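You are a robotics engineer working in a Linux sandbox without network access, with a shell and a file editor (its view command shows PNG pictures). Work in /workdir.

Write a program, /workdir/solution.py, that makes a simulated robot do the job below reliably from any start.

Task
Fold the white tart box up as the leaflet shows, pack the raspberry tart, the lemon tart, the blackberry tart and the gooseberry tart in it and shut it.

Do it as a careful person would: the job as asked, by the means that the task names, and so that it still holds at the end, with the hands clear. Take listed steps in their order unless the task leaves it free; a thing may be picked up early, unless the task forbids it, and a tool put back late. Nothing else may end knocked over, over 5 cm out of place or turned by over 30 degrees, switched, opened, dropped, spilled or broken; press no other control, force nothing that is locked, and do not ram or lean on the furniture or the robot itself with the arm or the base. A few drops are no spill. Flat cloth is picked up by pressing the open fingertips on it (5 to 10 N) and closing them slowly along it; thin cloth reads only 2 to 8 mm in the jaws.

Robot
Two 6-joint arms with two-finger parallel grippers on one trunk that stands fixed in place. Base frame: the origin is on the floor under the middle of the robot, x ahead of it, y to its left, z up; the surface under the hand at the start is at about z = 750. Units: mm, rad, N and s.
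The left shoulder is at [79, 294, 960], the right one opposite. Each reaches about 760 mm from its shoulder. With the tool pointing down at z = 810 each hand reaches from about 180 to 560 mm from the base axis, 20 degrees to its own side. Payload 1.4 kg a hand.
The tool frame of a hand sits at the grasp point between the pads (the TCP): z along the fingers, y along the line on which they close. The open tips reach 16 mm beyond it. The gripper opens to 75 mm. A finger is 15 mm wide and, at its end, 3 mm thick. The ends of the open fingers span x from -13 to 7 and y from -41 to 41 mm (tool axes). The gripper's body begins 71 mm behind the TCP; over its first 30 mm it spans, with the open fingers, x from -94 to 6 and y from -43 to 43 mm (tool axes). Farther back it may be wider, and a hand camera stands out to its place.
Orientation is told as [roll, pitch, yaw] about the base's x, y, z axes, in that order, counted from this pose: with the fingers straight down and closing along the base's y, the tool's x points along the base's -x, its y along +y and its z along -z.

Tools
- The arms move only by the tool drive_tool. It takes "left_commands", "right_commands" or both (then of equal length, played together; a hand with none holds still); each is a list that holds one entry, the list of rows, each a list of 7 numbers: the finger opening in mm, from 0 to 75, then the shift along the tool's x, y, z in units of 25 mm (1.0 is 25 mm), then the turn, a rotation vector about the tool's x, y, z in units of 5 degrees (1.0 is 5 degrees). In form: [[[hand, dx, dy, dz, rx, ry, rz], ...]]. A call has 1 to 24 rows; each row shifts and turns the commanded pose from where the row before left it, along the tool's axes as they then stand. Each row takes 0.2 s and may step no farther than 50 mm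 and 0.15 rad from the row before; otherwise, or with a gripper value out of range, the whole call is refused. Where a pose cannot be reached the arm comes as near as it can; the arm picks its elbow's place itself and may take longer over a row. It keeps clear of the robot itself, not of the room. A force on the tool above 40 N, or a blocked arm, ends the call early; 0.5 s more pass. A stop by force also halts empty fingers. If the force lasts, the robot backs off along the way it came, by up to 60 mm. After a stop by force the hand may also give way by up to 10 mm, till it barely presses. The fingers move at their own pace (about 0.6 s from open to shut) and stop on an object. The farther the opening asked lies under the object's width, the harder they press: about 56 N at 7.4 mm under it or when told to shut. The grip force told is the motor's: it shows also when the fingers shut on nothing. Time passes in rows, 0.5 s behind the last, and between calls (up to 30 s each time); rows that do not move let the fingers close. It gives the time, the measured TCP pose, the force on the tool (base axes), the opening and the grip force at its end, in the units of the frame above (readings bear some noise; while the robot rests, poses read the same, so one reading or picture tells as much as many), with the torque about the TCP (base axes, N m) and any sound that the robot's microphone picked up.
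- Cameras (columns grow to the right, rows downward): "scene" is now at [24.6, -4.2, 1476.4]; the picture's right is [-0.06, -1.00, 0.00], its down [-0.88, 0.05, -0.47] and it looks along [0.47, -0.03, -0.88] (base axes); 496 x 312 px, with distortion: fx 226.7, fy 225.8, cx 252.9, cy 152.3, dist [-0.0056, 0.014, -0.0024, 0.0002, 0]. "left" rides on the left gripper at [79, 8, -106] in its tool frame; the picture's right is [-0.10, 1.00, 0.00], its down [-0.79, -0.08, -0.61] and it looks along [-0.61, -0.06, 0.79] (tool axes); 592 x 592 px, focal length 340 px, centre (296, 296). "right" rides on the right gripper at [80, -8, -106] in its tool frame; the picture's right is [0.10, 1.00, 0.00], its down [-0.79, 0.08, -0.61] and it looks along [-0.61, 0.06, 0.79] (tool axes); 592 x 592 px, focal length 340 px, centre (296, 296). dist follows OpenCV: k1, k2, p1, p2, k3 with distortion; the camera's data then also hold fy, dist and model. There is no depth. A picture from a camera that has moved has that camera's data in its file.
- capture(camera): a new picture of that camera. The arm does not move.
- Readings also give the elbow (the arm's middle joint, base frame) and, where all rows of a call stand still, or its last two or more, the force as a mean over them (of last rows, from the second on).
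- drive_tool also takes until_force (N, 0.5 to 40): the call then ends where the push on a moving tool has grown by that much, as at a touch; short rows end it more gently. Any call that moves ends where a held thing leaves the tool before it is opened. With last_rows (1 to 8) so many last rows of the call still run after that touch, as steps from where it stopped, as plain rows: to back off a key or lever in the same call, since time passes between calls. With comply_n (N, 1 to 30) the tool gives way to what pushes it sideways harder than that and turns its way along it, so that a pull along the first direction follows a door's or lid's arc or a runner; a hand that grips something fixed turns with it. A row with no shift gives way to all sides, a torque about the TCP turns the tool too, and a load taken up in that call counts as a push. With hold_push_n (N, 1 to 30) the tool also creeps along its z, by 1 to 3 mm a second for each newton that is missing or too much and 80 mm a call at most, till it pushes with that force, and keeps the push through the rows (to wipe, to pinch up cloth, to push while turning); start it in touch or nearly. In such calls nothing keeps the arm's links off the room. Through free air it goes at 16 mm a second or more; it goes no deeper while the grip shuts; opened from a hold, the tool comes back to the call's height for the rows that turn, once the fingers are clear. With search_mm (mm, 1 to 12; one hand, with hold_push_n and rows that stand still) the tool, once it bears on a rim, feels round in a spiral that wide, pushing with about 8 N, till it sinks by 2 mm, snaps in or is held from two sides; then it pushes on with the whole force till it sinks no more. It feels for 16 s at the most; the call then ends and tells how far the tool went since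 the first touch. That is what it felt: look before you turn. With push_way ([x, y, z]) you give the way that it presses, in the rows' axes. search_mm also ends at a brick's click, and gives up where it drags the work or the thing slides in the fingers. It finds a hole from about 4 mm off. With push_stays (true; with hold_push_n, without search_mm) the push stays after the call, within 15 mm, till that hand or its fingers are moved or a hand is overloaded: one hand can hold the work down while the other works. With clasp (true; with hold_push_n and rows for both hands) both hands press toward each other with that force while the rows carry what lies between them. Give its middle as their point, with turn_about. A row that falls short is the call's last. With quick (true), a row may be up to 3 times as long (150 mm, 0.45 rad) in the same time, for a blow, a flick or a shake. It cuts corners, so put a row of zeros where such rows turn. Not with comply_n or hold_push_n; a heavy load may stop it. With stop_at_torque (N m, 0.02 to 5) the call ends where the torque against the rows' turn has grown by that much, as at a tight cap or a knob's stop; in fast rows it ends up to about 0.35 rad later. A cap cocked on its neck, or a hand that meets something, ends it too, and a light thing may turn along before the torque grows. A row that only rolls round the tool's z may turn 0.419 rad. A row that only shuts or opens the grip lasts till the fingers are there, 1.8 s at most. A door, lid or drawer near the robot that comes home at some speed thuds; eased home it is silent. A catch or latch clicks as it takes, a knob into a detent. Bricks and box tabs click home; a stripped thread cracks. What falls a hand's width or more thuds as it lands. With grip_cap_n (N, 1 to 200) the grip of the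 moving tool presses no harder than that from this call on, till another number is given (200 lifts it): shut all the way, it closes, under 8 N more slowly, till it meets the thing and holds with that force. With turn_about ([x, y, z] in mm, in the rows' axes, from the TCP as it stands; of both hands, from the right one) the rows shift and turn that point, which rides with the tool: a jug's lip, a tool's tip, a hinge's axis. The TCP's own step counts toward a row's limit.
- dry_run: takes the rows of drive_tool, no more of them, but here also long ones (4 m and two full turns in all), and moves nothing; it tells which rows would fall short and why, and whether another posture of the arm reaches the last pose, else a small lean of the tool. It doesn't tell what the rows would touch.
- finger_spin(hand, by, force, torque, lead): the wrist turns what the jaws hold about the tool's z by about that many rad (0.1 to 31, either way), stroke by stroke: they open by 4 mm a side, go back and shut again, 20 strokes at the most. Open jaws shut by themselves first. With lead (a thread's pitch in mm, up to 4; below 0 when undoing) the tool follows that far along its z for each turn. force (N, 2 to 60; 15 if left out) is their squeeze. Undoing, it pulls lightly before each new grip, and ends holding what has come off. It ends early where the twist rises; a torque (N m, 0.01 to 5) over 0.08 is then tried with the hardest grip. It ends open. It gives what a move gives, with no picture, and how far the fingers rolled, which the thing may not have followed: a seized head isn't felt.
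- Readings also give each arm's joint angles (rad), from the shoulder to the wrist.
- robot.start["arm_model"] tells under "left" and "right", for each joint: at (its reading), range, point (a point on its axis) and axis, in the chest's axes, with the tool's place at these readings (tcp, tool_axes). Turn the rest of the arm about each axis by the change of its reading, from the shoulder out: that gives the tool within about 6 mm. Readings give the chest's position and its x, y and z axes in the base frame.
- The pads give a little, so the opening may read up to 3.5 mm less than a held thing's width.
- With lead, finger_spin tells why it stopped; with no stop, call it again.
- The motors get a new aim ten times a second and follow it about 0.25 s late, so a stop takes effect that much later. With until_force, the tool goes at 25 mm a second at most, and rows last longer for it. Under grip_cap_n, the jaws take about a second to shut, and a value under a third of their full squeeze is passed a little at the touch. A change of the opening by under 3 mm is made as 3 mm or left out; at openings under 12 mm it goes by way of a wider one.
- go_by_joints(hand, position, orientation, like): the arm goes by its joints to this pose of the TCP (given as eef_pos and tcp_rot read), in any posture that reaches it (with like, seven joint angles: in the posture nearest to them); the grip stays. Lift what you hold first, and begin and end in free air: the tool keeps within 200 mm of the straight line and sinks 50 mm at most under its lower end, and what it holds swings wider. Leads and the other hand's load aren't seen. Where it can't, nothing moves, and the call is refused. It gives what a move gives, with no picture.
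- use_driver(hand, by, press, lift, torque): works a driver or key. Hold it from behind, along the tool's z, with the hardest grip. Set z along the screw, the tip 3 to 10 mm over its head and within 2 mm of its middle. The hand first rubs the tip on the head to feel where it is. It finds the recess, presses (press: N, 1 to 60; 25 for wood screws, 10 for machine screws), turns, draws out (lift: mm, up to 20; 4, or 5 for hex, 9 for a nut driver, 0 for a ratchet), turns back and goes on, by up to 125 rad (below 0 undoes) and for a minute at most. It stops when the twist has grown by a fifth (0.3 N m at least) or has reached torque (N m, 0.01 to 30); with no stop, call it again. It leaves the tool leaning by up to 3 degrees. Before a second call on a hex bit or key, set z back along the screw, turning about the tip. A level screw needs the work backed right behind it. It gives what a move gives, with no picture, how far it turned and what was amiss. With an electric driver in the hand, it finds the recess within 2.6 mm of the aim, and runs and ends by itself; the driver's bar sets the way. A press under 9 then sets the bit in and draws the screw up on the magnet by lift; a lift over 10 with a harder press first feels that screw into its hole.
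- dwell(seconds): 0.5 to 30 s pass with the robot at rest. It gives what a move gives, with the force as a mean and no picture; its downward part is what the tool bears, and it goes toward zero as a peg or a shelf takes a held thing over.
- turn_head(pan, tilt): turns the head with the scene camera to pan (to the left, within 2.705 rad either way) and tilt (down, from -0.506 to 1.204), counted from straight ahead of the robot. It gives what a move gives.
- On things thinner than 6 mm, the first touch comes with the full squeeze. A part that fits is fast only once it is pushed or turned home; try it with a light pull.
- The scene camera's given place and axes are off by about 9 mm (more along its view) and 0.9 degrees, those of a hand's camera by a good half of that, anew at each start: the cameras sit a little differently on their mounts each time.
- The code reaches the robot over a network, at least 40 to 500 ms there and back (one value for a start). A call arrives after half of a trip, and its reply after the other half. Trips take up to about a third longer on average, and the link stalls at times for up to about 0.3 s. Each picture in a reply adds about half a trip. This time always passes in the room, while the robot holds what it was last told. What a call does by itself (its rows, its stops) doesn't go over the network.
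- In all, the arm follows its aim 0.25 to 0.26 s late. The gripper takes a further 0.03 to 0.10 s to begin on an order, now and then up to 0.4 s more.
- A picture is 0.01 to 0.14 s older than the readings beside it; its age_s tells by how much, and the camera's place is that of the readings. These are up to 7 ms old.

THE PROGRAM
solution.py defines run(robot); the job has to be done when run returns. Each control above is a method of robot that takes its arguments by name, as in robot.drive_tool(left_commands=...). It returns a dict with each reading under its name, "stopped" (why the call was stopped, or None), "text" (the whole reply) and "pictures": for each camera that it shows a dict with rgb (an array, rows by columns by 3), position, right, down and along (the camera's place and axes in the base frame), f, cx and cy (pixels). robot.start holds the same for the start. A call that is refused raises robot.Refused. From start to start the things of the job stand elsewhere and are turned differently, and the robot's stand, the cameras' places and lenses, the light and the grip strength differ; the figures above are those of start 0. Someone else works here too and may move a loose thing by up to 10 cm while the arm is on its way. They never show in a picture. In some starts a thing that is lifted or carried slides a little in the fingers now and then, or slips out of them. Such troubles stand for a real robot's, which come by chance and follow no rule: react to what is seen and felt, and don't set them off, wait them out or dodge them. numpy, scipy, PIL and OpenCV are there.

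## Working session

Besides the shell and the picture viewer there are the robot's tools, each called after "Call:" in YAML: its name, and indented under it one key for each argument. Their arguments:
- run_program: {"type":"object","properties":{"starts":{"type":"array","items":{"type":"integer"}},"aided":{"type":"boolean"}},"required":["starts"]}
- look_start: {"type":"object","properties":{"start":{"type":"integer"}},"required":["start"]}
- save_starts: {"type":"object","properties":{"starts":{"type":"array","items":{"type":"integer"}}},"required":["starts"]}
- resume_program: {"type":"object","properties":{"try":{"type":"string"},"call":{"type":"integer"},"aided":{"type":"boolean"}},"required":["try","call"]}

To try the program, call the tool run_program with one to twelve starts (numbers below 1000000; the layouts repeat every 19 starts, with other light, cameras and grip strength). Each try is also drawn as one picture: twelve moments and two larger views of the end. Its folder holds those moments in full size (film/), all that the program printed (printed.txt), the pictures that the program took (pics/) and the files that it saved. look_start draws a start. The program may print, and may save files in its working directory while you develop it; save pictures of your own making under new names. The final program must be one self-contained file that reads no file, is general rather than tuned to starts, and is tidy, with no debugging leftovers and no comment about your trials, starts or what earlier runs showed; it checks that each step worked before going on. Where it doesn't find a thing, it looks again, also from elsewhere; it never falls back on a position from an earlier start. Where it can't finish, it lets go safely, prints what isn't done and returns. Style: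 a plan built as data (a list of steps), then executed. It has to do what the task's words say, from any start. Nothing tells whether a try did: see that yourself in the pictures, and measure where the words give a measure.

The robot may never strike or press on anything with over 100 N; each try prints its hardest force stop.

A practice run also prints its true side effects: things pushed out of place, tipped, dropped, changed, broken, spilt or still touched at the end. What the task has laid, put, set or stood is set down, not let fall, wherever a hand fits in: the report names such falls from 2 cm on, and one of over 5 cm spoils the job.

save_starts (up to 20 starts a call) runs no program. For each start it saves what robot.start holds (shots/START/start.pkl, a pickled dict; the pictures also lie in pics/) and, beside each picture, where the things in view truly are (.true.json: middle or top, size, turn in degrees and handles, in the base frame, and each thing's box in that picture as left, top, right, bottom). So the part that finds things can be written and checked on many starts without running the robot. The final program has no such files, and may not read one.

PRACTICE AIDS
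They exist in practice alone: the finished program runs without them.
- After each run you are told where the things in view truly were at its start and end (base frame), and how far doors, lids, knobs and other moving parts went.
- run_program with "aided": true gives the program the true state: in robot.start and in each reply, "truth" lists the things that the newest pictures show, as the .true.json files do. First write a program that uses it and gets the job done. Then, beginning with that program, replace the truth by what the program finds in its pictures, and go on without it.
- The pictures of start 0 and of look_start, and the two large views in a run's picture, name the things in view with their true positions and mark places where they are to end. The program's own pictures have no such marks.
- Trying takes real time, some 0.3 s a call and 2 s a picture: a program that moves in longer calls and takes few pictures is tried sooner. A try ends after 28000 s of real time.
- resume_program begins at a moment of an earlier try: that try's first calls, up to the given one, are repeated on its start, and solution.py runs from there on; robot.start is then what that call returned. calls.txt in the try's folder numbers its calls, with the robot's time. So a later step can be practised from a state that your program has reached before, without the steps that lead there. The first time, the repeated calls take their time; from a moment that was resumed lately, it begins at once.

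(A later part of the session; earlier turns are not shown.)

```bash
cd /workdir; ls; wc -l fin/*
```

```text
L
N
S
b.py
core.py
crease.py
crease_old.py
crop.py
devf.py
dry.py
ed.py
errfit.py
ev.py
exp.py
exp_law.py
fake.py
fin
fin_087
fin_091
fin_094
fin_102
fitall.py
fits.pkl
hem.py
jq.py
k2.py
k3.py
k4.py
k5.py
k6.py
k7.py
k8.py
k9.py
kfit.py
l2
last.py
lay.py
ld.py
lg
lib0.py
lib1.py
m1.py
m2.py
m3.py
m4.py
m5.py
m6.py
m7.py
maps.py
mk.sh
mkx.py
mont.py
old_vision.py
ov.py
pics
pv.py
q.py
rm.py
runs
s1.py
s10.py
s2.py
s3.py
s4.py
s5.py
s6.py
s7.py
s8.py
s9.py
shots
sim.py
smoke.py
solution.py
src
start0
t1.py
t10.py
t2.py
t3.py
t4.py
t5.py
t6.py
t7.py
t8.py
t9.py
tartpics.py
tints.pkl
tq.py
tt.py
tt2.py
tt3.py
tt4.py
tt5.py
tt6.py
u1.py
v
vis.py
vt.py
w1.py
x
   238 fin/1_chain.py
   137 fin/2_card.py
   323 fin/3_vision.py
   116 fin/4_room.py
   126 fin/5_arm.py
   270 fin/6_rig.py
   221 fin/7_holds.py
   693 fin/8_steps.py
    77 fin/9_plan.py
  2201 total
```

```bash
cd /workdir; cat fin/8_steps* | sed -n '1,2000p' | grep -n "^def \|^class " ; cat fin/9_plan*
```

```text
4:def find_tarts(rig, view):
22:def find_things(rig):
35:def viewpoints(rig, hand):
51:def calibrate(rig):
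88:class Pinch:
116:def pinch_options(rig, sides):
129:def nick(rig, hand, pinch, angle):
158:def bite(rig, hand, pinch, angle):
171:def raise_side(rig, sides):
190:def fold_side(rig, side):
204:def stand_sides(rig, count):
217:def ear_options(rig, ear):
226:def fold_ears(rig, ears):
257:def tipping(first, wall, top):
267:def tip_box(rig, wall, top, side_angle, rest, hint):
288:def on_inner_wall(wall, top, inner, depth):
294:def hemming(slope):
299:def softening(wall):
311:def closing():
323:def seat_tabs(rig, pinched):
344:def hem(rig):
389:def fold_flap(rig, name, top, hint):
422:def at_tart(middle, yaw, lean, width):
428:def tart_options(rig, middle, others, width):
441:def pick_options(rig, name):
457:def place_options(rig, name, picks):
470:def route(pick, place):
477:def best_route(rig, name):
496:def spot_tarts(rig, hand, near):
504:def follow_tart(rig, hand, name):
516:def make_ready(rig):
527:def pack(rig, name):
556:def carry_tart(rig, hand, name, pick, place):
580:def set_down(rig, hand, pose):
592:def check_tarts(rig):
609:def slanted(slope, sideways, yaw):
614:def lid_options(rig):
631:def stop_options(rig, hand, spot, slopes, way_in):
642:def tuck_options():
652:def lid_demands(rig):
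657:def shut_lid(rig):
# ---------------------------------------------------------------- the plan

# wanted: the least angles that creases must keep for the step to count; moved: the creases that it may leave anywhere.
Step = namedtuple("Step", "name action arguments wanted moved", defaults=[(), {}, ()])
EARS = ("far front ear", "far back ear", "near back ear", "near front ear")
PLAN = [
    Step("find the blank and the tarts", find_things),
    Step("learn the arms' errors", calibrate),
    Step("stand one side up", stand_sides, (1,), moved=SIDES),
    Step("stand the other side up", stand_sides, (2,), moved=SIDES),
    Step("turn the four ears in", fold_ears, (EARS,), dict.fromkeys(EARS, 60)),
    Step("raise the front wall", tip_box, ("front wall", 78, 96, 35, (390, -275, 5)), {"front wall": 24}),
    Step("lock the inner wall", hem, moved=("front wall", "wall top", "inner wall")),
    Step("raise the back wall", tip_box, ("back wall", 90, 90, 30, (380, -100, -10)), {"back wall": 18}),
    Step("start the near wing", fold_flap, ("near wing", 105, (410, -170, 12)), {"near wing": 40}),
    Step("fold the near wing in", fold_flap, ("near wing", 152, (440, -200, -58)), {"near wing": 84}),
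    Step("start the far wing", fold_flap, ("far wing", 105, (410, -150, -70)), {"far wing": 40}),
    Step("fold the far wing in", fold_flap, ("far wing", 152, (410, -160, -70)), {"far wing": 84}),
    Step("fold the flap in", fold_flap, ("flap", 96, SHUTTING_PLACE), {"flap": 44}),
    Step("set the box ready", make_ready),
    *(Step(f"pack the {name} tart", pack, (name,)) for name in FILLINGS),
    Step("see that all four are in", check_tarts),
    Step("shut the lid", shut_lid, (), {"back wall": 80, "lid": 84}),
]


def let_go(rig):
    """Opens both hands where they are and draws them back into free air."""
    for hand, arm in rig.arms.items():
        arm.holding = False
        with suppress(Trouble):
            pose = rig.goal(hand).but(push=np.zeros(3))
            if rig.shape.gap(pose.balls()) < 30 or pose.tip[2] < 60:
                wide = pose.but(width=max(rig.width(hand) + 14, 60))
                rig.go(hand, pose.but(width=rig.width(hand) + 14), wide, rest=3, cap=200)
                rig.go(hand, wide.back(45), wide.back(45).but(shift=25 * EZ), speed=10)


def recover(rig, step):
    """Lets go and looks how things stand; says whether that has become clear."""
    let_go(rig)
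    names = [name for name in (*step.wanted, *step.moved) if name not in SIDES + EARS or rig.shape[name] < 77]
    unsure = {name: (-22 if name in EARS else 0, 102) for name in names}
    with suppress(Trouble):
        if rig.tints:
            rig.survey(unsure)
            rig.inspect(unsure, 20, 6)
        return True
    return False


def carry_out(rig, step):
    """Tries a step until it is seen to have worked; says whether it has."""
    for attempt in range(5):
        rig.attempt = attempt
        try:
            step.action(rig, *step.arguments)
        except Trouble as trouble:
            print(f"{step.name}: {trouble}")
            if not (recover(rig, step) and step.wanted):
                continue
        if all(rig.shape[name] >= least - 2 * attempt for name, least in step.wanted.items()):
            return True
    return False


def run(robot):
    rig = Rig(robot)
    for i, step in enumerate(PLAN):
        if not carry_out(rig, step):
            let_go(rig)
            print("Not done:", "; ".join(rest.name for rest in PLAN[i:]))
            break
    else:
        print("The box is folded, packed and shut.")
    with suppress(Trouble):
        rig.park(*HANDS)
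```

```bash
cd /workdir; sed -n '385,693p' fin/8_steps*
```

```text
# How many degrees a panel lags behind the jaws.
PLAY = 4


def fold_flap(rig, name, top, hint):
    """Takes a wing or the flap by its faces and turns it to the angle top."""
    shape, options = rig.shape, []
    toward_flap = np.sign(PANELS[name].axis @ -EY)
    alongs = [toward_flap * along for along in (-30, -5, 20, 40)] if toward_flap else (-45, 0, 45)
    candidates = grips(name, alongs, range(-60, 61, 12), 18 if top < 130 else 25)
    for ahead, raised in product((0, 15, 30), (-8, 0, 15, 30)):
        first = shape.but({name: shape[name] + ahead})
        last = shape.but({name: top, "back wall": shape["back wall"] + raised})
        stages = [first, blend(first, last, 0.5), last, shape.but({name: max(rest_after(top), first[name])})]
        beyond = last.but({name: top + PLAY})
        options += [option._replace(poses=option.poses + [option.detail[0].on(beyond)], detail=(*option.detail, beyond))
                    for option in grip_options(shape, candidates, stages, 72, ahead / 8 + abs(raised) / 6)]
    arrange(rig, [options], hint, 0.015, BASE)
    option = choose(rig, options)
    grip, stages, beyond = option.detail
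    rig.park("left")
    take(rig, option)
    lead(rig, "right", grip, stages[0], beyond, 5)
    rig.pause(8)
    lead(rig, "right", grip, beyond, stages[3], 7)
    leave(rig, "right", grip.on(stages[3]), 30)
    rig.shape = rig.shape.but({name: rest_after(top)})
    rig.inspect({name: (0, 110)})


# ---------------------------------------------------------------- the tarts

SLOTS = {"raspberry": (34, -36), "lemon": (-34, -36), "blackberry": (34, 32), "gooseberry": (-34, 32)}
TART_LEANS = (0, 10, 20, 28, 36)
TART_GRIP, OVER_WALL, SHUTTING_PLACE = 2.5, 67, (410, -130, 0)


def at_tart(middle, yaw, lean, width):
    """The fingers on both sides of a tart's rim."""
    rotation = attitude(yaw, lean)
    return Pose(np.r_[middle[:2], RIM] + rotation @ [3, 0, 10], rotation, width)


def tart_options(rig, middle, others, width):
    """Ways to stand round a tart, clear of the card and of the other tarts; the details are the leans."""
    choices = list(product(range(0, 360, 15), TART_LEANS))
    poses = [at_tart(middle, yaw, lean, width) for yaw, lean in choices]
    balls = np.array([pose.balls() for pose in poses])
    gaps = np.minimum(rig.shape.gap(balls + [0, 0, 5, 0]), rig.shape.gap(balls + [0, 0, 25, 0]))
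    for other in others:
        beside_it = np.maximum(np.linalg.norm(balls[..., :2] - other[:2], axis=-1) - TART_RADIUS, 0)
        gaps = np.minimum(gaps, (np.hypot(beside_it, np.maximum(balls[..., 2] - RIM - 2, 0)) - balls[..., 3]).min(-1))
    return [Option(hand, max(0, 9 - gap) + lean / 10, [pose.but(shift=OVER_WALL * EZ), pose], lean)
            for (_, lean), pose, gap in zip(choices, poses, gaps) for hand in HANDS if gap > -1]


def pick_options(rig, name):
    """Ways to take a tart where it is, each with all that speaks against it."""
    tarts = {other: rig.box.local(middle) for other, middle in rig.all_tarts().items()}
    middle = tarts.pop(name)
    options = tart_options(rig, middle, tarts.values(), 74) or tart_options(rig, middle, tarts.values(), 62)
    if not options:
        raise Trouble(f"there is no room round the {name} tart")
    outward = middle - rig.box.local(rig.sheet)
    outward /= np.linalg.norm(outward[:2])
    high = rig.comfort([rig.box], [option._replace(poses=option.poses[:1]) for option in options], 5)[0]
    comfort = np.minimum(high, rig.comfort([rig.box], options, -30)[0])
    return [option._replace(cost=option.cost + AT_EASE - min(room, AT_EASE)
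                            + 6 * abs(np.prod(outward @ option.poses[1].rotation @ [[0, 1], [1, 0], [0, 0]])))
            for option, room in zip(options, comfort)]


def place_options(rig, name, picks):
    """Ways to set a tart in its place, each burdened with the best way to take it with that hand and lean."""
    others = [rig.packed.get(other, np.r_[SLOTS[other], RIM]) for other in SLOTS
              if other in rig.packed or list(SLOTS).index(other) < list(SLOTS).index(name)]
    shifts = plan_grid((0, 0), 8, 2, RIM).reshape(-1, 3)
    spots = shifts + np.r_[SLOTS[name], 0]
    crowding = sum(np.maximum(0, 66 - np.linalg.norm(spots - other, axis=1)) ** 2 for other in others)
    spot = spots[(crowding + 0.4 * (shifts ** 2).sum(1)).argmin()]
    burden = {(option.hand, option.detail): option.cost for option in sorted(picks, key=lambda option: -option.cost)}
    return [option._replace(cost=option.cost + burden[option.hand, option.detail])
            for option in tart_options(rig, spot, others, 62) if burden.get((option.hand, option.detail), np.inf) < 30]


def route(pick, place):
    """The way of a tart: low over the table, and just over the wall near the box."""
    poses = [pick.toward(place, share) for share in np.linspace(0, 1, 12)]
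    return [pose.but(width=0, shift=EZ * np.interp(np.abs(pose.tip[:2]).max(), (140, 180), (OVER_WALL, 34)))
            for pose in poses]


def best_route(rig, name):
    picks = pick_options(rig, name)
    places = place_options(rig, name, picks)
    if not places:
        raise Trouble(f"the {name} tart is out of reach")
    options = []
    for i in np.argsort(-rig.worth([rig.box], places)[0])[:12]:
        place = places[i]
        alike = sorted((pick for pick in picks if (pick.hand, pick.detail) == (place.hand, place.detail)),
                       key=lambda pick: pick.cost)[:8]
        for pick in alike:
            way = route(pick.poses[1], place.poses[1])
            turning = np.linalg.norm(rotvec(way[0].rotation.T @ way[-1].rotation))
            gap = rig.shape.gap(np.array([pose.but(width=55).balls() for pose in way])).min()
            options.append(Option(place.hand, place.cost + pick.cost - alike[0].cost + turning + 2 * max(0, 12 - gap),
                                  way + place.poses[1:], (pick.poses[1], place.poses[1])))
    return options[rig.worth([rig.box], options, -20)[0].argmax()]


def spot_tarts(rig, hand, near):
    """The tarts that a hand's camera sees about this point, in the box frame as that hand has it."""
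    view, offset = rig.view(hand), rig.arms[hand].offset
    discs = find_discs(view, rig.box.world(near) - offset, 130, TABLE + RIM - offset[2])
    seen = name_tarts(discs, {name: middle - offset for name, middle in rig.all_tarts().items()})
    return {name: rig.box.local(middle + offset) for name, middle in seen.items()}


def follow_tart(rig, hand, name):
    """Looks at a tart from above; says how far it is from where it was thought to be."""
    middle = rig.box.local(rig.tarts[name])
    seen = spot_tarts(rig, hand, middle).get(name)
    if seen is None:
        raise Trouble(f"the {name} tart is not where it should be")
    rig.tarts[name] = rig.box.world(seen)
    if np.abs(seen[:2] - SLOTS[name]).max() < 12:
        rig.packed[name] = seen
    return (seen - middle) * [1, 1, 0]


def make_ready(rig):
    """Slides the box to where the tarts can be set in and, if one place serves for both, the lid be shut."""
    find_tarts(rig, rig.survey())
    demands = [place_options(rig, name, pick_options(rig, name)) for name in FILLINGS if name not in rig.packed]
    demands = [options for options in demands if options]
    place = best_place(rig, demands + lid_demands(rig), SHUTTING_PLACE, 0.03, BASE)
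    if min(rig.worth([place], options).max() for options in demands) < 5:
        place = best_place(rig, demands, SHUTTING_PLACE, 0.02, BASE)
    bring(rig, place)


def pack(rig, name):
    """Takes a tart gently by its rim and sets it in its place in the box."""
    rig.tarts[name] = rig.all_tarts()[name]
    rig.packed.pop(name, None)
    find_tarts(rig, rig.survey())
    rig.inspect({})
    hand, _, _, (pick, place) = best_route(rig, name)
    rig.park(OTHER[hand])
    rig.travel(hand, pick.but(shift=(OVER_WALL + 15) * EZ))
    for height, most in ((50, 25), (24, 12)):
        shift = follow_tart(rig, hand, name)
        if name in rig.packed:
            return
        if np.linalg.norm(shift) > most:
            raise Trouble(f"the {name} tart has moved")
        pick = pick.but(shift=shift)
        rig.go(hand, pick.but(shift=height * EZ), speed=10, rest=1)
    rig.settle(hand, within=3)
    rig.go(hand, pick, speed=6, rest=1)
    rig.go(hand, pick.but(width=pick.width - 6), rest=1, cap=TART_GRIP)
    rig.go(hand, pick.but(width=0), rest=14)
    if not 36 < rig.width(hand) < 55:
        raise Trouble(f"the {name} tart is not in the jaws")
    carry_tart(rig, hand, name, pick, place)
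    follow_tart(rig, hand, name)
    if name not in rig.packed:
        raise Trouble(f"the {name} tart is not in its place")


def carry_tart(rig, hand, name, pick, place):
    """Takes the tart in the jaws to the box; if that goes wrong while it is still held, it is put back."""
    arm, way, box = rig.arms[hand], route(pick, place), rig.box
    arm.holding = True
    try:
        rig.go(hand, way[0], speed=7)
        rig.go(hand, *way, speed=16, spin=5, rest=1)
        if not rig.glance(hand):
            rig.go(hand, way[-1].but(shift=55 * EZ), speed=12, rest=1)
            rig.sight(hand, 110, 25)
            rig.go(hand, way[-1].but(shift=55 * EZ), way[-1], speed=12)
        set_down(rig, hand, place)
    except Trouble:
        rig.pause(2)
        if arm.holding and rig.width(hand) > 36:
            way = [pose.seen_from(rig.box, box) for pose in way]
            reached = np.argmin([np.linalg.norm(pose.tip - rig.goal(hand).tip) for pose in way])
            rig.go(hand, *way[reached::-1], speed=16, spin=5)
            set_down(rig, hand, pick.seen_from(rig.box, box))
        raise
    finally:
        rig.tarts[name] = rig.box.world(np.r_[rig.goal(hand).tip[:2], RIM])


def set_down(rig, hand, pose):
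    """Lowers the tart in the jaws to this pose, lets it go and rises."""
    held = pose.but(width=0)
    rig.go(hand, held.but(shift=(rig.goal(hand).tip[2] - pose.tip[2]) * EZ), held.but(shift=30 * EZ), speed=8, rest=1)
    rig.settle(hand, within=4)
    rig.go(hand, held.but(shift=8 * EZ), speed=6)
    rig.arms[hand].holding = False
    rig.go(hand, held, speed=3, rest=2)
    rig.go(hand, pose.but(width=62), rest=8)
    rig.go(hand, pose.but(width=62, shift=(OVER_WALL + 15) * EZ), speed=10, rest=1, cap=200)


def check_tarts(rig):
    """Looks into the box once more; a tart that is not seen in its place is seen to."""
    rig.inspect({})
    lookouts = [Option(hand, lean / 10, [at_tart(np.zeros(2), yaw, lean, 75).but(shift=130 * EZ)])
                for hand, yaw, lean in product(HANDS, range(0, 360, 30), TART_LEANS)]
    hand, _, (pose,), _ = choose(rig, [option for option in lookouts if rig.shape.gap(option.poses[0].balls()) > 25])
    rig.park(OTHER[hand])
    rig.travel(hand, pose)
    seen = spot_tarts(rig, hand, np.zeros(3))
    for name in FILLINGS:
        if name not in seen or np.abs(seen[name][:2] - SLOTS[name]).max() > 20:
            pack(rig, name)


# ---------------------------------------------------------------- the lid


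def slanted(slope, sideways, yaw):
    """A hand whose fingers point down and by slope toward the box's front."""
    return about(EX, slope) @ about(EY, -sideways) @ attitude(yaw)


def lid_options(rig):
    """Ways for a finger tip to raise the lid from behind and bring it over until the wings are between the sides."""
    wall, lid = rig.shape["back wall"], max(rig.shape["lid"], 0)
    rows = [(wall - 8, 0, 152, 0), (wall + 10, 3, 160, 0.1), (65, 8, 160, 0.3), (90, 12, 152, 0.5), (91, 30, 135, 0.6),
            (91, 48, 120, 0.7), (91, 62, 122, 0.8)]
    stages = [rig.shape.but({"back wall": back, "lid": max(over, lid)}) for back, over, _, _ in rows]
    options = []
    for yaw, first, middle, sideways in product(range(0, 360, 45), (60, 70), (30, 45), (0, 25, 40)):
        slopes = np.interp([row[3] for row in rows], (0, 0.5, 1), (first, middle, 30))
        poses = [Pose(stage.point("lid", (0, PANELS["lid"].hinge[1] - row[2], -2)), slanted(slope, sideways, yaw))
                 for stage, row, slope in zip(stages, rows, slopes)]
        gap = min(stage.gap(pose.but(shift=-4 * stage.places["lid"][0][:, 2]).balls()) for stage, pose in zip(stages, poses))
        if gap > -4:
            options.append(Option("right", (70 - first + 45 - middle) / 10, [poses[0].back(50)] + poses))
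    return options


def stop_options(rig, hand, spot, slopes, way_in):
    """Ways to stand two finger tips against a wall from outside, so that the box cannot slide."""
    options = []
    for slope, sideways, yaw in product(slopes, (-20, 0, 20), (90, 270)):
        pose = Pose(spot, slanted(slope, sideways, yaw), 50)
        if pose.balls()[4:, 2:].dot([1, -1]).min() > 10:
            options.append(Option(hand, abs(sideways) / 5 + abs(slope - slopes[0]) / 10,
                                  [pose.but(shift=shift) for shift in way_in] + [pose]))
    return options


def tuck_options():
    """Ways for the lower finger to land on the flap, push it behind the front wall and take the lid down."""
    options = []
    for sideways, yaw in product((-30, -15, 0, 15, 30, 45), (0, 180)):
        poses = [Pose((0, y, z) - about(EX, -25) @ EY * 22.5, slanted(-25, sideways, yaw), 45)
                 for y, z in ((95, 150), (95, 77), (88, 77), (81, 77), (75, 77), (77, 58), (80, 105))]
        options.append(Option("left", abs(sideways) / 5, poses))
    return options


def lid_demands(rig):
    return [lid_options(rig), tuck_options(), stop_options(rig, "left", (0, 96, 34), (-55, -45), [(0, 15, 30)]),
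            stop_options(rig, "right", (0, -97, 38), (25, 35, 45), [(0, -25, 30), (0, -10, 0)])]


def shut_lid(rig):
    """Brings the lid over, guides its flap in behind the front wall and presses it down level."""
    lids, tucks, fronts, backs = demands = lid_demands(rig)
    if min(rig.worth([rig.box], options).max() for options in demands) < 5:
        arrange(rig, demands, SHUTTING_PLACE, 0.06, BASE)
    tuck = choose(rig, tucks)
    lid = beside(rig, lids, tuck._replace(poses=tuck.poses[:2]), slice(-1, None))
    front, back = beside(rig, fronts, lid), beside(rig, backs, tuck)
    rig.park("right")
    rig.travel("left", front.poses[0])
    rig.glance("left")
    rig.go("left", *front.poses, speed=6)
    rig.travel("right", lid.poses[0])
    rig.go("right", lid.poses[1], speed=10)
    rig.go("right", *lid.poses[2:5], speed=8, spin=4)
    rig.go("right", *lid.poses[5:], speed=8, spin=4)
    rig.shape = rig.shape.but({"back wall": 90, "lid": 62})
    rig.go("left", front.poses[-1].but(shift=(0, 45, 20)))
    rig.travel("left", tuck.poses[0])
    rig.go("left", tuck.poses[1], speed=8, rest=2)
    rig.shape = rig.shape.but({"lid": 75})
    rig.go("right", lid.poses[-1].but(shift=(0, -30, 30)))
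    rig.travel("right", back.poses[0])
    rig.go("right", *back.poses[1:], speed=8)
    for pose in tuck.poses[2:5]:
        rig.go("left", pose.but(push=-3 * EY), speed=4, rest=2)
    rig.go("left", tuck.poses[5], speed=6, rest=2)
    rig.go("right", *back.poses[::-1], speed=8)
    rig.go("left", tuck.poses[6], speed=6)
    press = tuck.poses[6].but(tip=(0, 62, 95), width=0)
    rig.go("left", press, rest=2)
    rig.go("left", press.but(tip=(0, 62, 52)), speed=5, rest=2)
    rig.go("left", press.but(tip=(0, 62, 52), push=-3 * EZ), rest=6)
    rig.go("left", press.but(tip=(0, 62, 65)), speed=5)
    rig.go("left", press.but(tip=(0, 90, 130)))
    rig.shape = rig.shape.but({"back wall": 88, "lid": 92, "flap": 92, "near wing": 90, "far wing": 90})
    rig.inspect({"lid": (20, 96), "back wall": (40, 92)})
```

```bash
cd /workdir; python3 b.py first=12 tries=3 095/3 13; cat devf.py; cat b.py
```

```text
runs/095_start3/ck_13_332.pkl
# ===== DEV HOOKS (not part of the final program)
import pickle, io, base64, builtins, time, traceback
builtins.DEVG = globals(); RESUME = FIRST = None; SPLIT = 0; TRIES = 9; UPTO = 99; DEV = {'n': 0, 'A': {}, 'B': None, 'T': {}, 'step': 0}
np.set_printoptions(linewidth=200, suppress=True, precision=1)
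SHORT = {'right side': 'NS', 'left side': 'FS', 'right front ear': 'NFe', 'left front ear': 'FFe', 'right back ear': 'NBe', 'left back ear': 'FBe',
         'front wall': 'FW', 'wall top': 'WT', 'inner wall': 'IW', 'back wall': 'BW', 'lid': 'LID', 'right lid wing': 'NW', 'left lid wing': 'FWg', 'lid flap': 'FL'}
MINE = {'NS': 'near side', 'FS': 'far side', 'NFe': 'near front ear', 'FFe': 'far front ear', 'NBe': 'near back ear', 'FBe': 'far back ear', 'FW': 'front wall', 'WT': 'wall top', 'IW': 'inner wall', 'BW': 'back wall', 'LID': 'lid', 'NW': 'near wing', 'FWg': 'far wing', 'FL': 'flap'}
INV = {v: k for k, v in MINE.items()}
def say(*a):
    with open('log.txt', 'a') as f: print(*a, file=f)
def I(v): return str(np.round(v).astype(int).tolist()).replace(' ', '')
def learn(r):
    for t in r.get('truth', []):
        n = t['name']
        if n == 'white tart box': DEV['B'] = t
        elif 'now' in t and n[15:] in SHORT: DEV['A'][SHORT[n[15:]]] = t['now']
        elif n.endswith(' tart') or 'sheet' in n: DEV['T'][n.split()[0]] = t
def tframe():
    b = DEV['B']; return b and Frame(b['centre'][0], b['centre'][1], b['yaw'] % 360 - 180)
def tstate():
    b = DEV['B']
    return (f"B{I(tframe().values)}" + (f"z{b['centre'][2]:.0f}" if b['centre'][2] > 753 else '') + ' ' + ' '.join(f"{k}{v:.0f}" for k, v in sorted(DEV['A'].items()) if abs(v) >= 1.5)) if b else ''
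def dump(o):
    with open('rec.pkl', 'ab') as f: pickle.dump(o, f)
_call = Rig.call
def call(self, control, **kw):
    _call(self, control, **kw); DEV['n'] += 1; r = self.reply; learn(r)
    dump(dict(n=DEV['n'], control=control, r={k: v for k, v in r.items() if k != 'pictures'}))
    extra = [l for l in r['text'].split('\n') if 'heard' in l or 'out of reach' in l]
    if r['stopped'] or extra: say(f"!#{DEV['n']}", (r['stopped'] or '')[:110], *extra)
    if control == 'dwell': say(f" #{DEV['n']} dwell", tstate())
Rig.call = call
_go = Rig.go
def go(self, hand, *a, **kw):
    if SPLIT and len(a) > 1 and kw.get('speed', 99) <= SPLIT:
        for p in a[:-1]: go(self, hand, p, **{**kw, 'rest': 0})
        a = a[-1:]
    try: _go(self, hand, *a, **kw)
    finally:
        r = self.reply; g, w = self.goal(hand), self.where(hand)
        say(f" #{DEV['n']} {hand[0]} g{I(g.tip)} e{I(w.tip - g.tip)} w{w.width:.1f} G{r[hand + '_gripper_force']:.0f} F{I(np.array(r[hand + '_contact_force']) @ self.box.rotation)}", tstate())
Rig.go = go
Rig.note_gap = lambda self, hand, gap: gap < 10 and say('! travel gap', hand, round(gap))
_view = Rig.view
def view(self, camera):
    v = _view(self, camera); DEV['view'] = v
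    dump(dict(n=DEV['n'], control='view', camera=camera, png=cv2.imencode('.png', v.rgb)[1], focal=v.focal, centre=v.centre, pose=v.pose, hidden=np.packbits(v.hidden), backed=np.packbits(v.backed),
              usual=self.tints.get(camera), box=self.box.values, angles=self.shape.angles, B=DEV['B'], A=dict(DEV['A']), T=dict(DEV['T']), step=DEV['step']))
    return v
Rig.view = view
_locate = locate
def locate(view, box, shape, reach, swing, unsure):
    dump(dict(n=DEV['n'], control='locate', args=(reach, swing, unsure)))
    try: f = _locate(view, box, shape, reach, swing, unsure)
    except Trouble: say(f"? #{DEV['n']} locate failed r{reach}", tstate()); raise
    t = tframe()
    say(f"= #{DEV['n']} {'scene' if view.size[0] < 500 else 'hand'} r{reach} share{f.share:.2f} len{f.length:.0f} moved{I(f.box.values - box.values)}", f"err{I(f.box.values - t.values)} cam{I(f.pose[0] - view.pose[0])}" if t else I(f.box.values),
        *[f"{INV[k]}={f.shape[k]:.0f}/{DEV['A'].get(INV[k], -99):.0f}" for k in INV if k in unsure or (t and abs(f.shape[k] - DEV['A'].get(INV[k], f.shape[k])) > 6)])
    return f
locate.__globals__['locate'] = locate
def traced(name, text):
    f = globals()[name]
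    def g(*a, **k):
        t = time.process_time(); o = f(*a, **k); t = time.process_time() - t
        say(f"* {name}", text(o, *a, **k), f"{t:.0f}s" if t > 3 else ''); return o
    globals()[name] = g
def otext(rig, o):
    d = o.detail; d = d[0] if isinstance(d, tuple) else d; d = getattr(d, 'grip', d)
    return f"{o.hand} comfort{rig.comfort([rig.box], [o])[0, 0]:.0f} cost{o.cost:.0f} " + (f"{d.name} al{d.along:.0f} lean{d.lean:.0f} f{d.flip}" if isinstance(d, Grip) else f"z{I(o.poses[-1].rotation[:, 2] * 100)} x{I(o.poses[-1].rotation[:, 0] * 100)} at{I(o.poses[-1].tip)}")
traced('choose', lambda o, rig, *a: otext(rig, o))
traced('take_side_to', lambda o, rig, *a: otext(rig, o))
traced('best_route', lambda o, rig, *a: otext(rig, o))
traced('beside', lambda o, rig, options, busy, part=slice(None): otext(rig, o) + f" gap{gap_between(arm_balls(rig, o)[part], arm_balls(rig, busy).reshape(-1, 4)).min():.0f}")
traced('best_place', lambda o, rig, demands, hint, *a: f"{I(rig.box.values)}->{I(o.values)} hint{hint} worth{I([rig.worth([o], d).max() for d in demands])} space{free_space(rig, [o], ON_TABLE)[0]:.0f}")
traced('fit_errors', lambda o, arms, guess: f"moved{I(o.values - guess.values)} " + (f"err{(o.values - tframe().values).round(1)} " if DEV['B'] else '') + ' '.join(f"{a.hand} n{len(a.sightings)} rms{np.sqrt(np.mean(a.misfits(a.errors, o)[15:] ** 2)):.1f} tips{a.tips is not None}" for a in arms))
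traced('find_tarts', lambda o, rig, v: ' '.join(f"{k[0]}{I(p[:2] - DEV['T'][k]['centre'][:2]) if k in DEV['T'] else I(p[:2])}" for k, p in rig.tarts.items()) + f" sheet{rig.sheet is not None and I(rig.sheet[:2])}")
traced('spot_tarts', lambda o, rig, hand, near: ' '.join(f"{k[0]}{I(p[:2])}" + (f"/{I(tframe().local(DEV['T'][k]['centre']))}" if k in DEV['T'] else '') for k, p in o.items()))
_CLS = {k: v for k, v in globals().items() if isinstance(v, type) and v.__module__ == Rig.__module__}
class _P(pickle.Pickler):
    def persistent_id(s, o): return 'robot' if o is DEV.get('robot') else None
    def reducer_override(s, o):
        if isinstance(o, type) and _CLS.get(o.__name__) is o: return eval, (f"__import__('builtins').DEVG['_CLS']['{o.__name__}']",)
        return NotImplemented
def checkpoint(rig, i):
    import zlib
    r = copy(rig); r.reply = {k: v for k, v in rig.reply.items() if k != 'pictures'}; r.last_views = {}
    for h, v in rig.last_views.items():
        v = copy(v); v.rgb = v.tint = v.tone = None; v.dark = v.backed = v.hidden; r.last_views[h] = v
    f = io.BytesIO(); _P(f).dump((r, {k: v for k, v in DEV.items() if k not in ('robot', 'view')}))
    open(f"ck_{i:02d}_{DEV['n']}.pkl", 'wb').write(zlib.compress(f.getvalue()))
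_carry_out = carry_out
def carry_out(rig, step):
    i = DEV['step'] = PLAN0.index(step); checkpoint(rig, i); say(f"== {i} {step.name} #{DEV['n']} t{rig.reply['t']:.0f}", tstate())
    return _carry_out(rig, step)
_recover = recover
def recover(rig, step):
    DEV['f'] = DEV.get('f', 0) + 1
    if DEV['f'] >= TRIES: raise KeyError('enough')
    return _recover(rig, step)
_print = print
def print(*a, **k):
    if 'file' not in k: say('!!', *a)
    _print(*a, **k)
_run, _Rig, PLAN0 = run, Rig, list(PLAN)
def run(robot):
    import zlib
    DEV['robot'] = robot; learn(robot.start); g = globals(); first = 0
    if RESUME:
        class U(pickle.Unpickler):
            def persistent_load(s, pid): return robot
        rig, d = U(io.BytesIO(zlib.decompress(base64.b64decode(RESUME)))).load(); DEV.update(d); rig.__dict__.setdefault('attempt', 0); first = d['step'] if FIRST is None else FIRST
    else: rig = Rig(robot)
    PLAN[:] = PLAN0[first:UPTO]; g['Rig'] = lambda r: rig
    try: _run(robot)
    except KeyError as e: say('!! CRASH', '' if 'enough' in str(e) else traceback.format_exc()[-900:])
    except Exception: say('!! CRASH', traceback.format_exc()[-900:])
    finally: g['Rig'] = _Rig
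    if UPTO < len(PLAN0): DEV['step'] = UPTO; checkpoint(rig, UPTO)
    say(f"== end #{DEV['n']} t{rig.reply['t']:.0f}", tstate())
"""b.py [final] [upto=N] [RUN STEP]: builds solution.py from fin/ (+ dev hooks, + checkpoint)"""
import sys,glob,base64
A=sys.argv[1:]; s='\n\n'.join(open(f).read() for f in sorted(glob.glob('fin/[0-9]*.py')))
if 'final' not in A:
    s+='\n\n'+open('devf.py').read()
    for a in [a for a in A if '=' in a]: s+="\n"+a.upper()+"\n"; A.remove(a)
    if A:
        f=sorted(glob.glob('runs/'+A[0].replace('/','_start')+('' if '/' in A[0] else '*')+f'/ck_{int(A[1]):02d}_*.pkl'))[-1]; print(f)
        s+=f"\nRESUME={base64.b64encode(open(f,'rb').read())!r}\n"
open('solution.py','w').write(s); compile(s,'s','exec')
```

Call:
resume_program:
  try: "095_start3"
  call: 332
  aided: true

```text
start 3: the program ran to its end; ended at 1631 s after 297 calls; force stops 0; side effects: none; picture: runs/103_start3/film.png
truly, at the start (base frame, mm): white tart box middle [463.0, -73.0, 751.0], turned 161.0 degrees; raspberry tart middle [415.0, 320.0, 763.0], turned -170.0 degrees; white tart box inside top [463.0, -75.0, 753.0], turned 161.0 degrees; lemon tart middle [331.0, 304.0, 763.0], turned -170.0 degrees; blackberry tart middle [431.0, 235.0, 763.0], turned -170.0 degrees; gooseberry tart middle [346.0, 219.0, 763.0], turned -170.0 degrees; white tart box right side middle [359.0, -36.0, 751.0], turned to 0.0 degrees (shut 90.0, open 0.0); white tart box right back ear middle [320.0, -146.0, 751.0], turned to 0.0 degrees (shut 90.0, open 0.0); white tart box right front ear middle [398.0, 74.0, 751.0], turned to -0.0 degrees (shut 90.0, open 0.0); small baking sheet middle [381.0, 270.0, 755.0], turned -170.0 degrees; white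 tart box back wall middle [425.0, -183.0, 751.0], turned to -0.0 degrees (shut 90.0, open 0.0); white tart box right lid wing middle [291.0, -257.0, 751.0], turned to 0.0 degrees (shut 90.0, open 0.0); white tart box front wall middle [502.0, 36.0, 751.0], turned to -0.0 degrees (shut 90.0, open 0.0); white tart box wall top middle [511.0, 63.0, 751.0], turned to -0.0 degrees (shut 90.0, open 0.0); white tart box inner wall middle [521.0, 88.0, 751.0], turned to 0.0 degrees (shut 90.0, open 0.0); white tart box lid middle [388.0, -288.0, 751.0], turned to 0.0 degrees (shut 90.0, open 0.0)
truly, at the end (base frame, mm): white tart box middle [419.0, -170.0, 751.0], turned -166.0 degrees; raspberry tart middle [463.0, -191.0, 762.0], turned -110.0 degrees; white tart box inside top [419.0, -171.0, 753.0], turned -166.0 degrees; lemon tart middle [394.0, -211.0, 762.0], turned 173.0 degrees; blackberry tart middle [442.0, -133.0, 762.0], turned 158.0 degrees; gooseberry tart middle [374.0, -148.0, 762.0], turned -156.0 degrees; white tart box right lid wing middle [393.0, -404.0, 806.0], turned to 90.1 degrees (shut 90.0, open 0.0); white tart box right back ear middle [384.0, -271.0, 775.0], turned to 87.4 degrees (shut 90.0, open 0.0); small baking sheet middle [381.0, 269.0, 755.0], turned -170.0 degrees; white tart box lid middle [473.0, -386.0, 787.0], turned to -2.7 degrees (shut 90.0, open 0.0); white tart box right side middle [336.0, -191.0, 776.0], turned to 91.4 degrees (shut 90.0, open 0.0); white tart box lid flap middle [495.0, -474.0, 827.0], turned to 54.5 degrees (shut 90.0, open 0.0); white tart box back wall middle [447.0, -282.0, 759.0], turned to 16.9 degrees (shut 90.0, open 0.0); white tart box left lid wing middle [553.0, -364.0, 806.0], turned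 to 88.3 degrees (shut 90.0, open 0.0); white tart box left back ear middle [497.0, -242.0, 776.0], turned to 88.9 degrees (shut 90.0, open 0.0); white tart box wall top middle [397.0, -84.0, 801.0], turned to 80.9 degrees (shut 90.0, open 0.0)
truly, parts that move: white tart box right side turns from 90 (shut) to 0 (open) degrees: 0 at the start, 0 to 147.9 on the way, 91.4 at the end; white tart box right back ear turns from 90 (shut) to 0 (open) degrees: 0 at the start, -27.8 to 147.8 on the way, 87.4 at the end; white tart box right front ear turns from 90 (shut) to 0 (open) degrees: -0 at the start, -27.8 to 139.3 on the way, 89.6 at the end; white tart box back wall turns from 90 (shut) to 0 (open) degrees: -0 at the start, -2.2 to 90.6 on the way, 16.9 at the end; white tart box right lid wing turns from 90 (shut) to 0 (open) degrees: 0 at the start, -0.9 to 155.1 on the way, 90.1 at the end; white tart box front wall turns from 90 (shut) to 0 (open) degrees: -0 at the start, -3.9 to 90.6 on the way, 89.5 at the end; white tart box wall top turns from 90 (shut) to 0 (open) degrees: -0 at the start, -0 to 113.7 on the way, 80.9 at the end; white tart box inner wall turns from 90 (shut) to 0 (open) degrees: 0 at the start, 0 to 110.8 on the way, 98.2 at the end
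pack the raspberry tart: the raspberry tart has moved
pack the raspberry tart: the raspberry tart has moved
Not done: shut the lid
```

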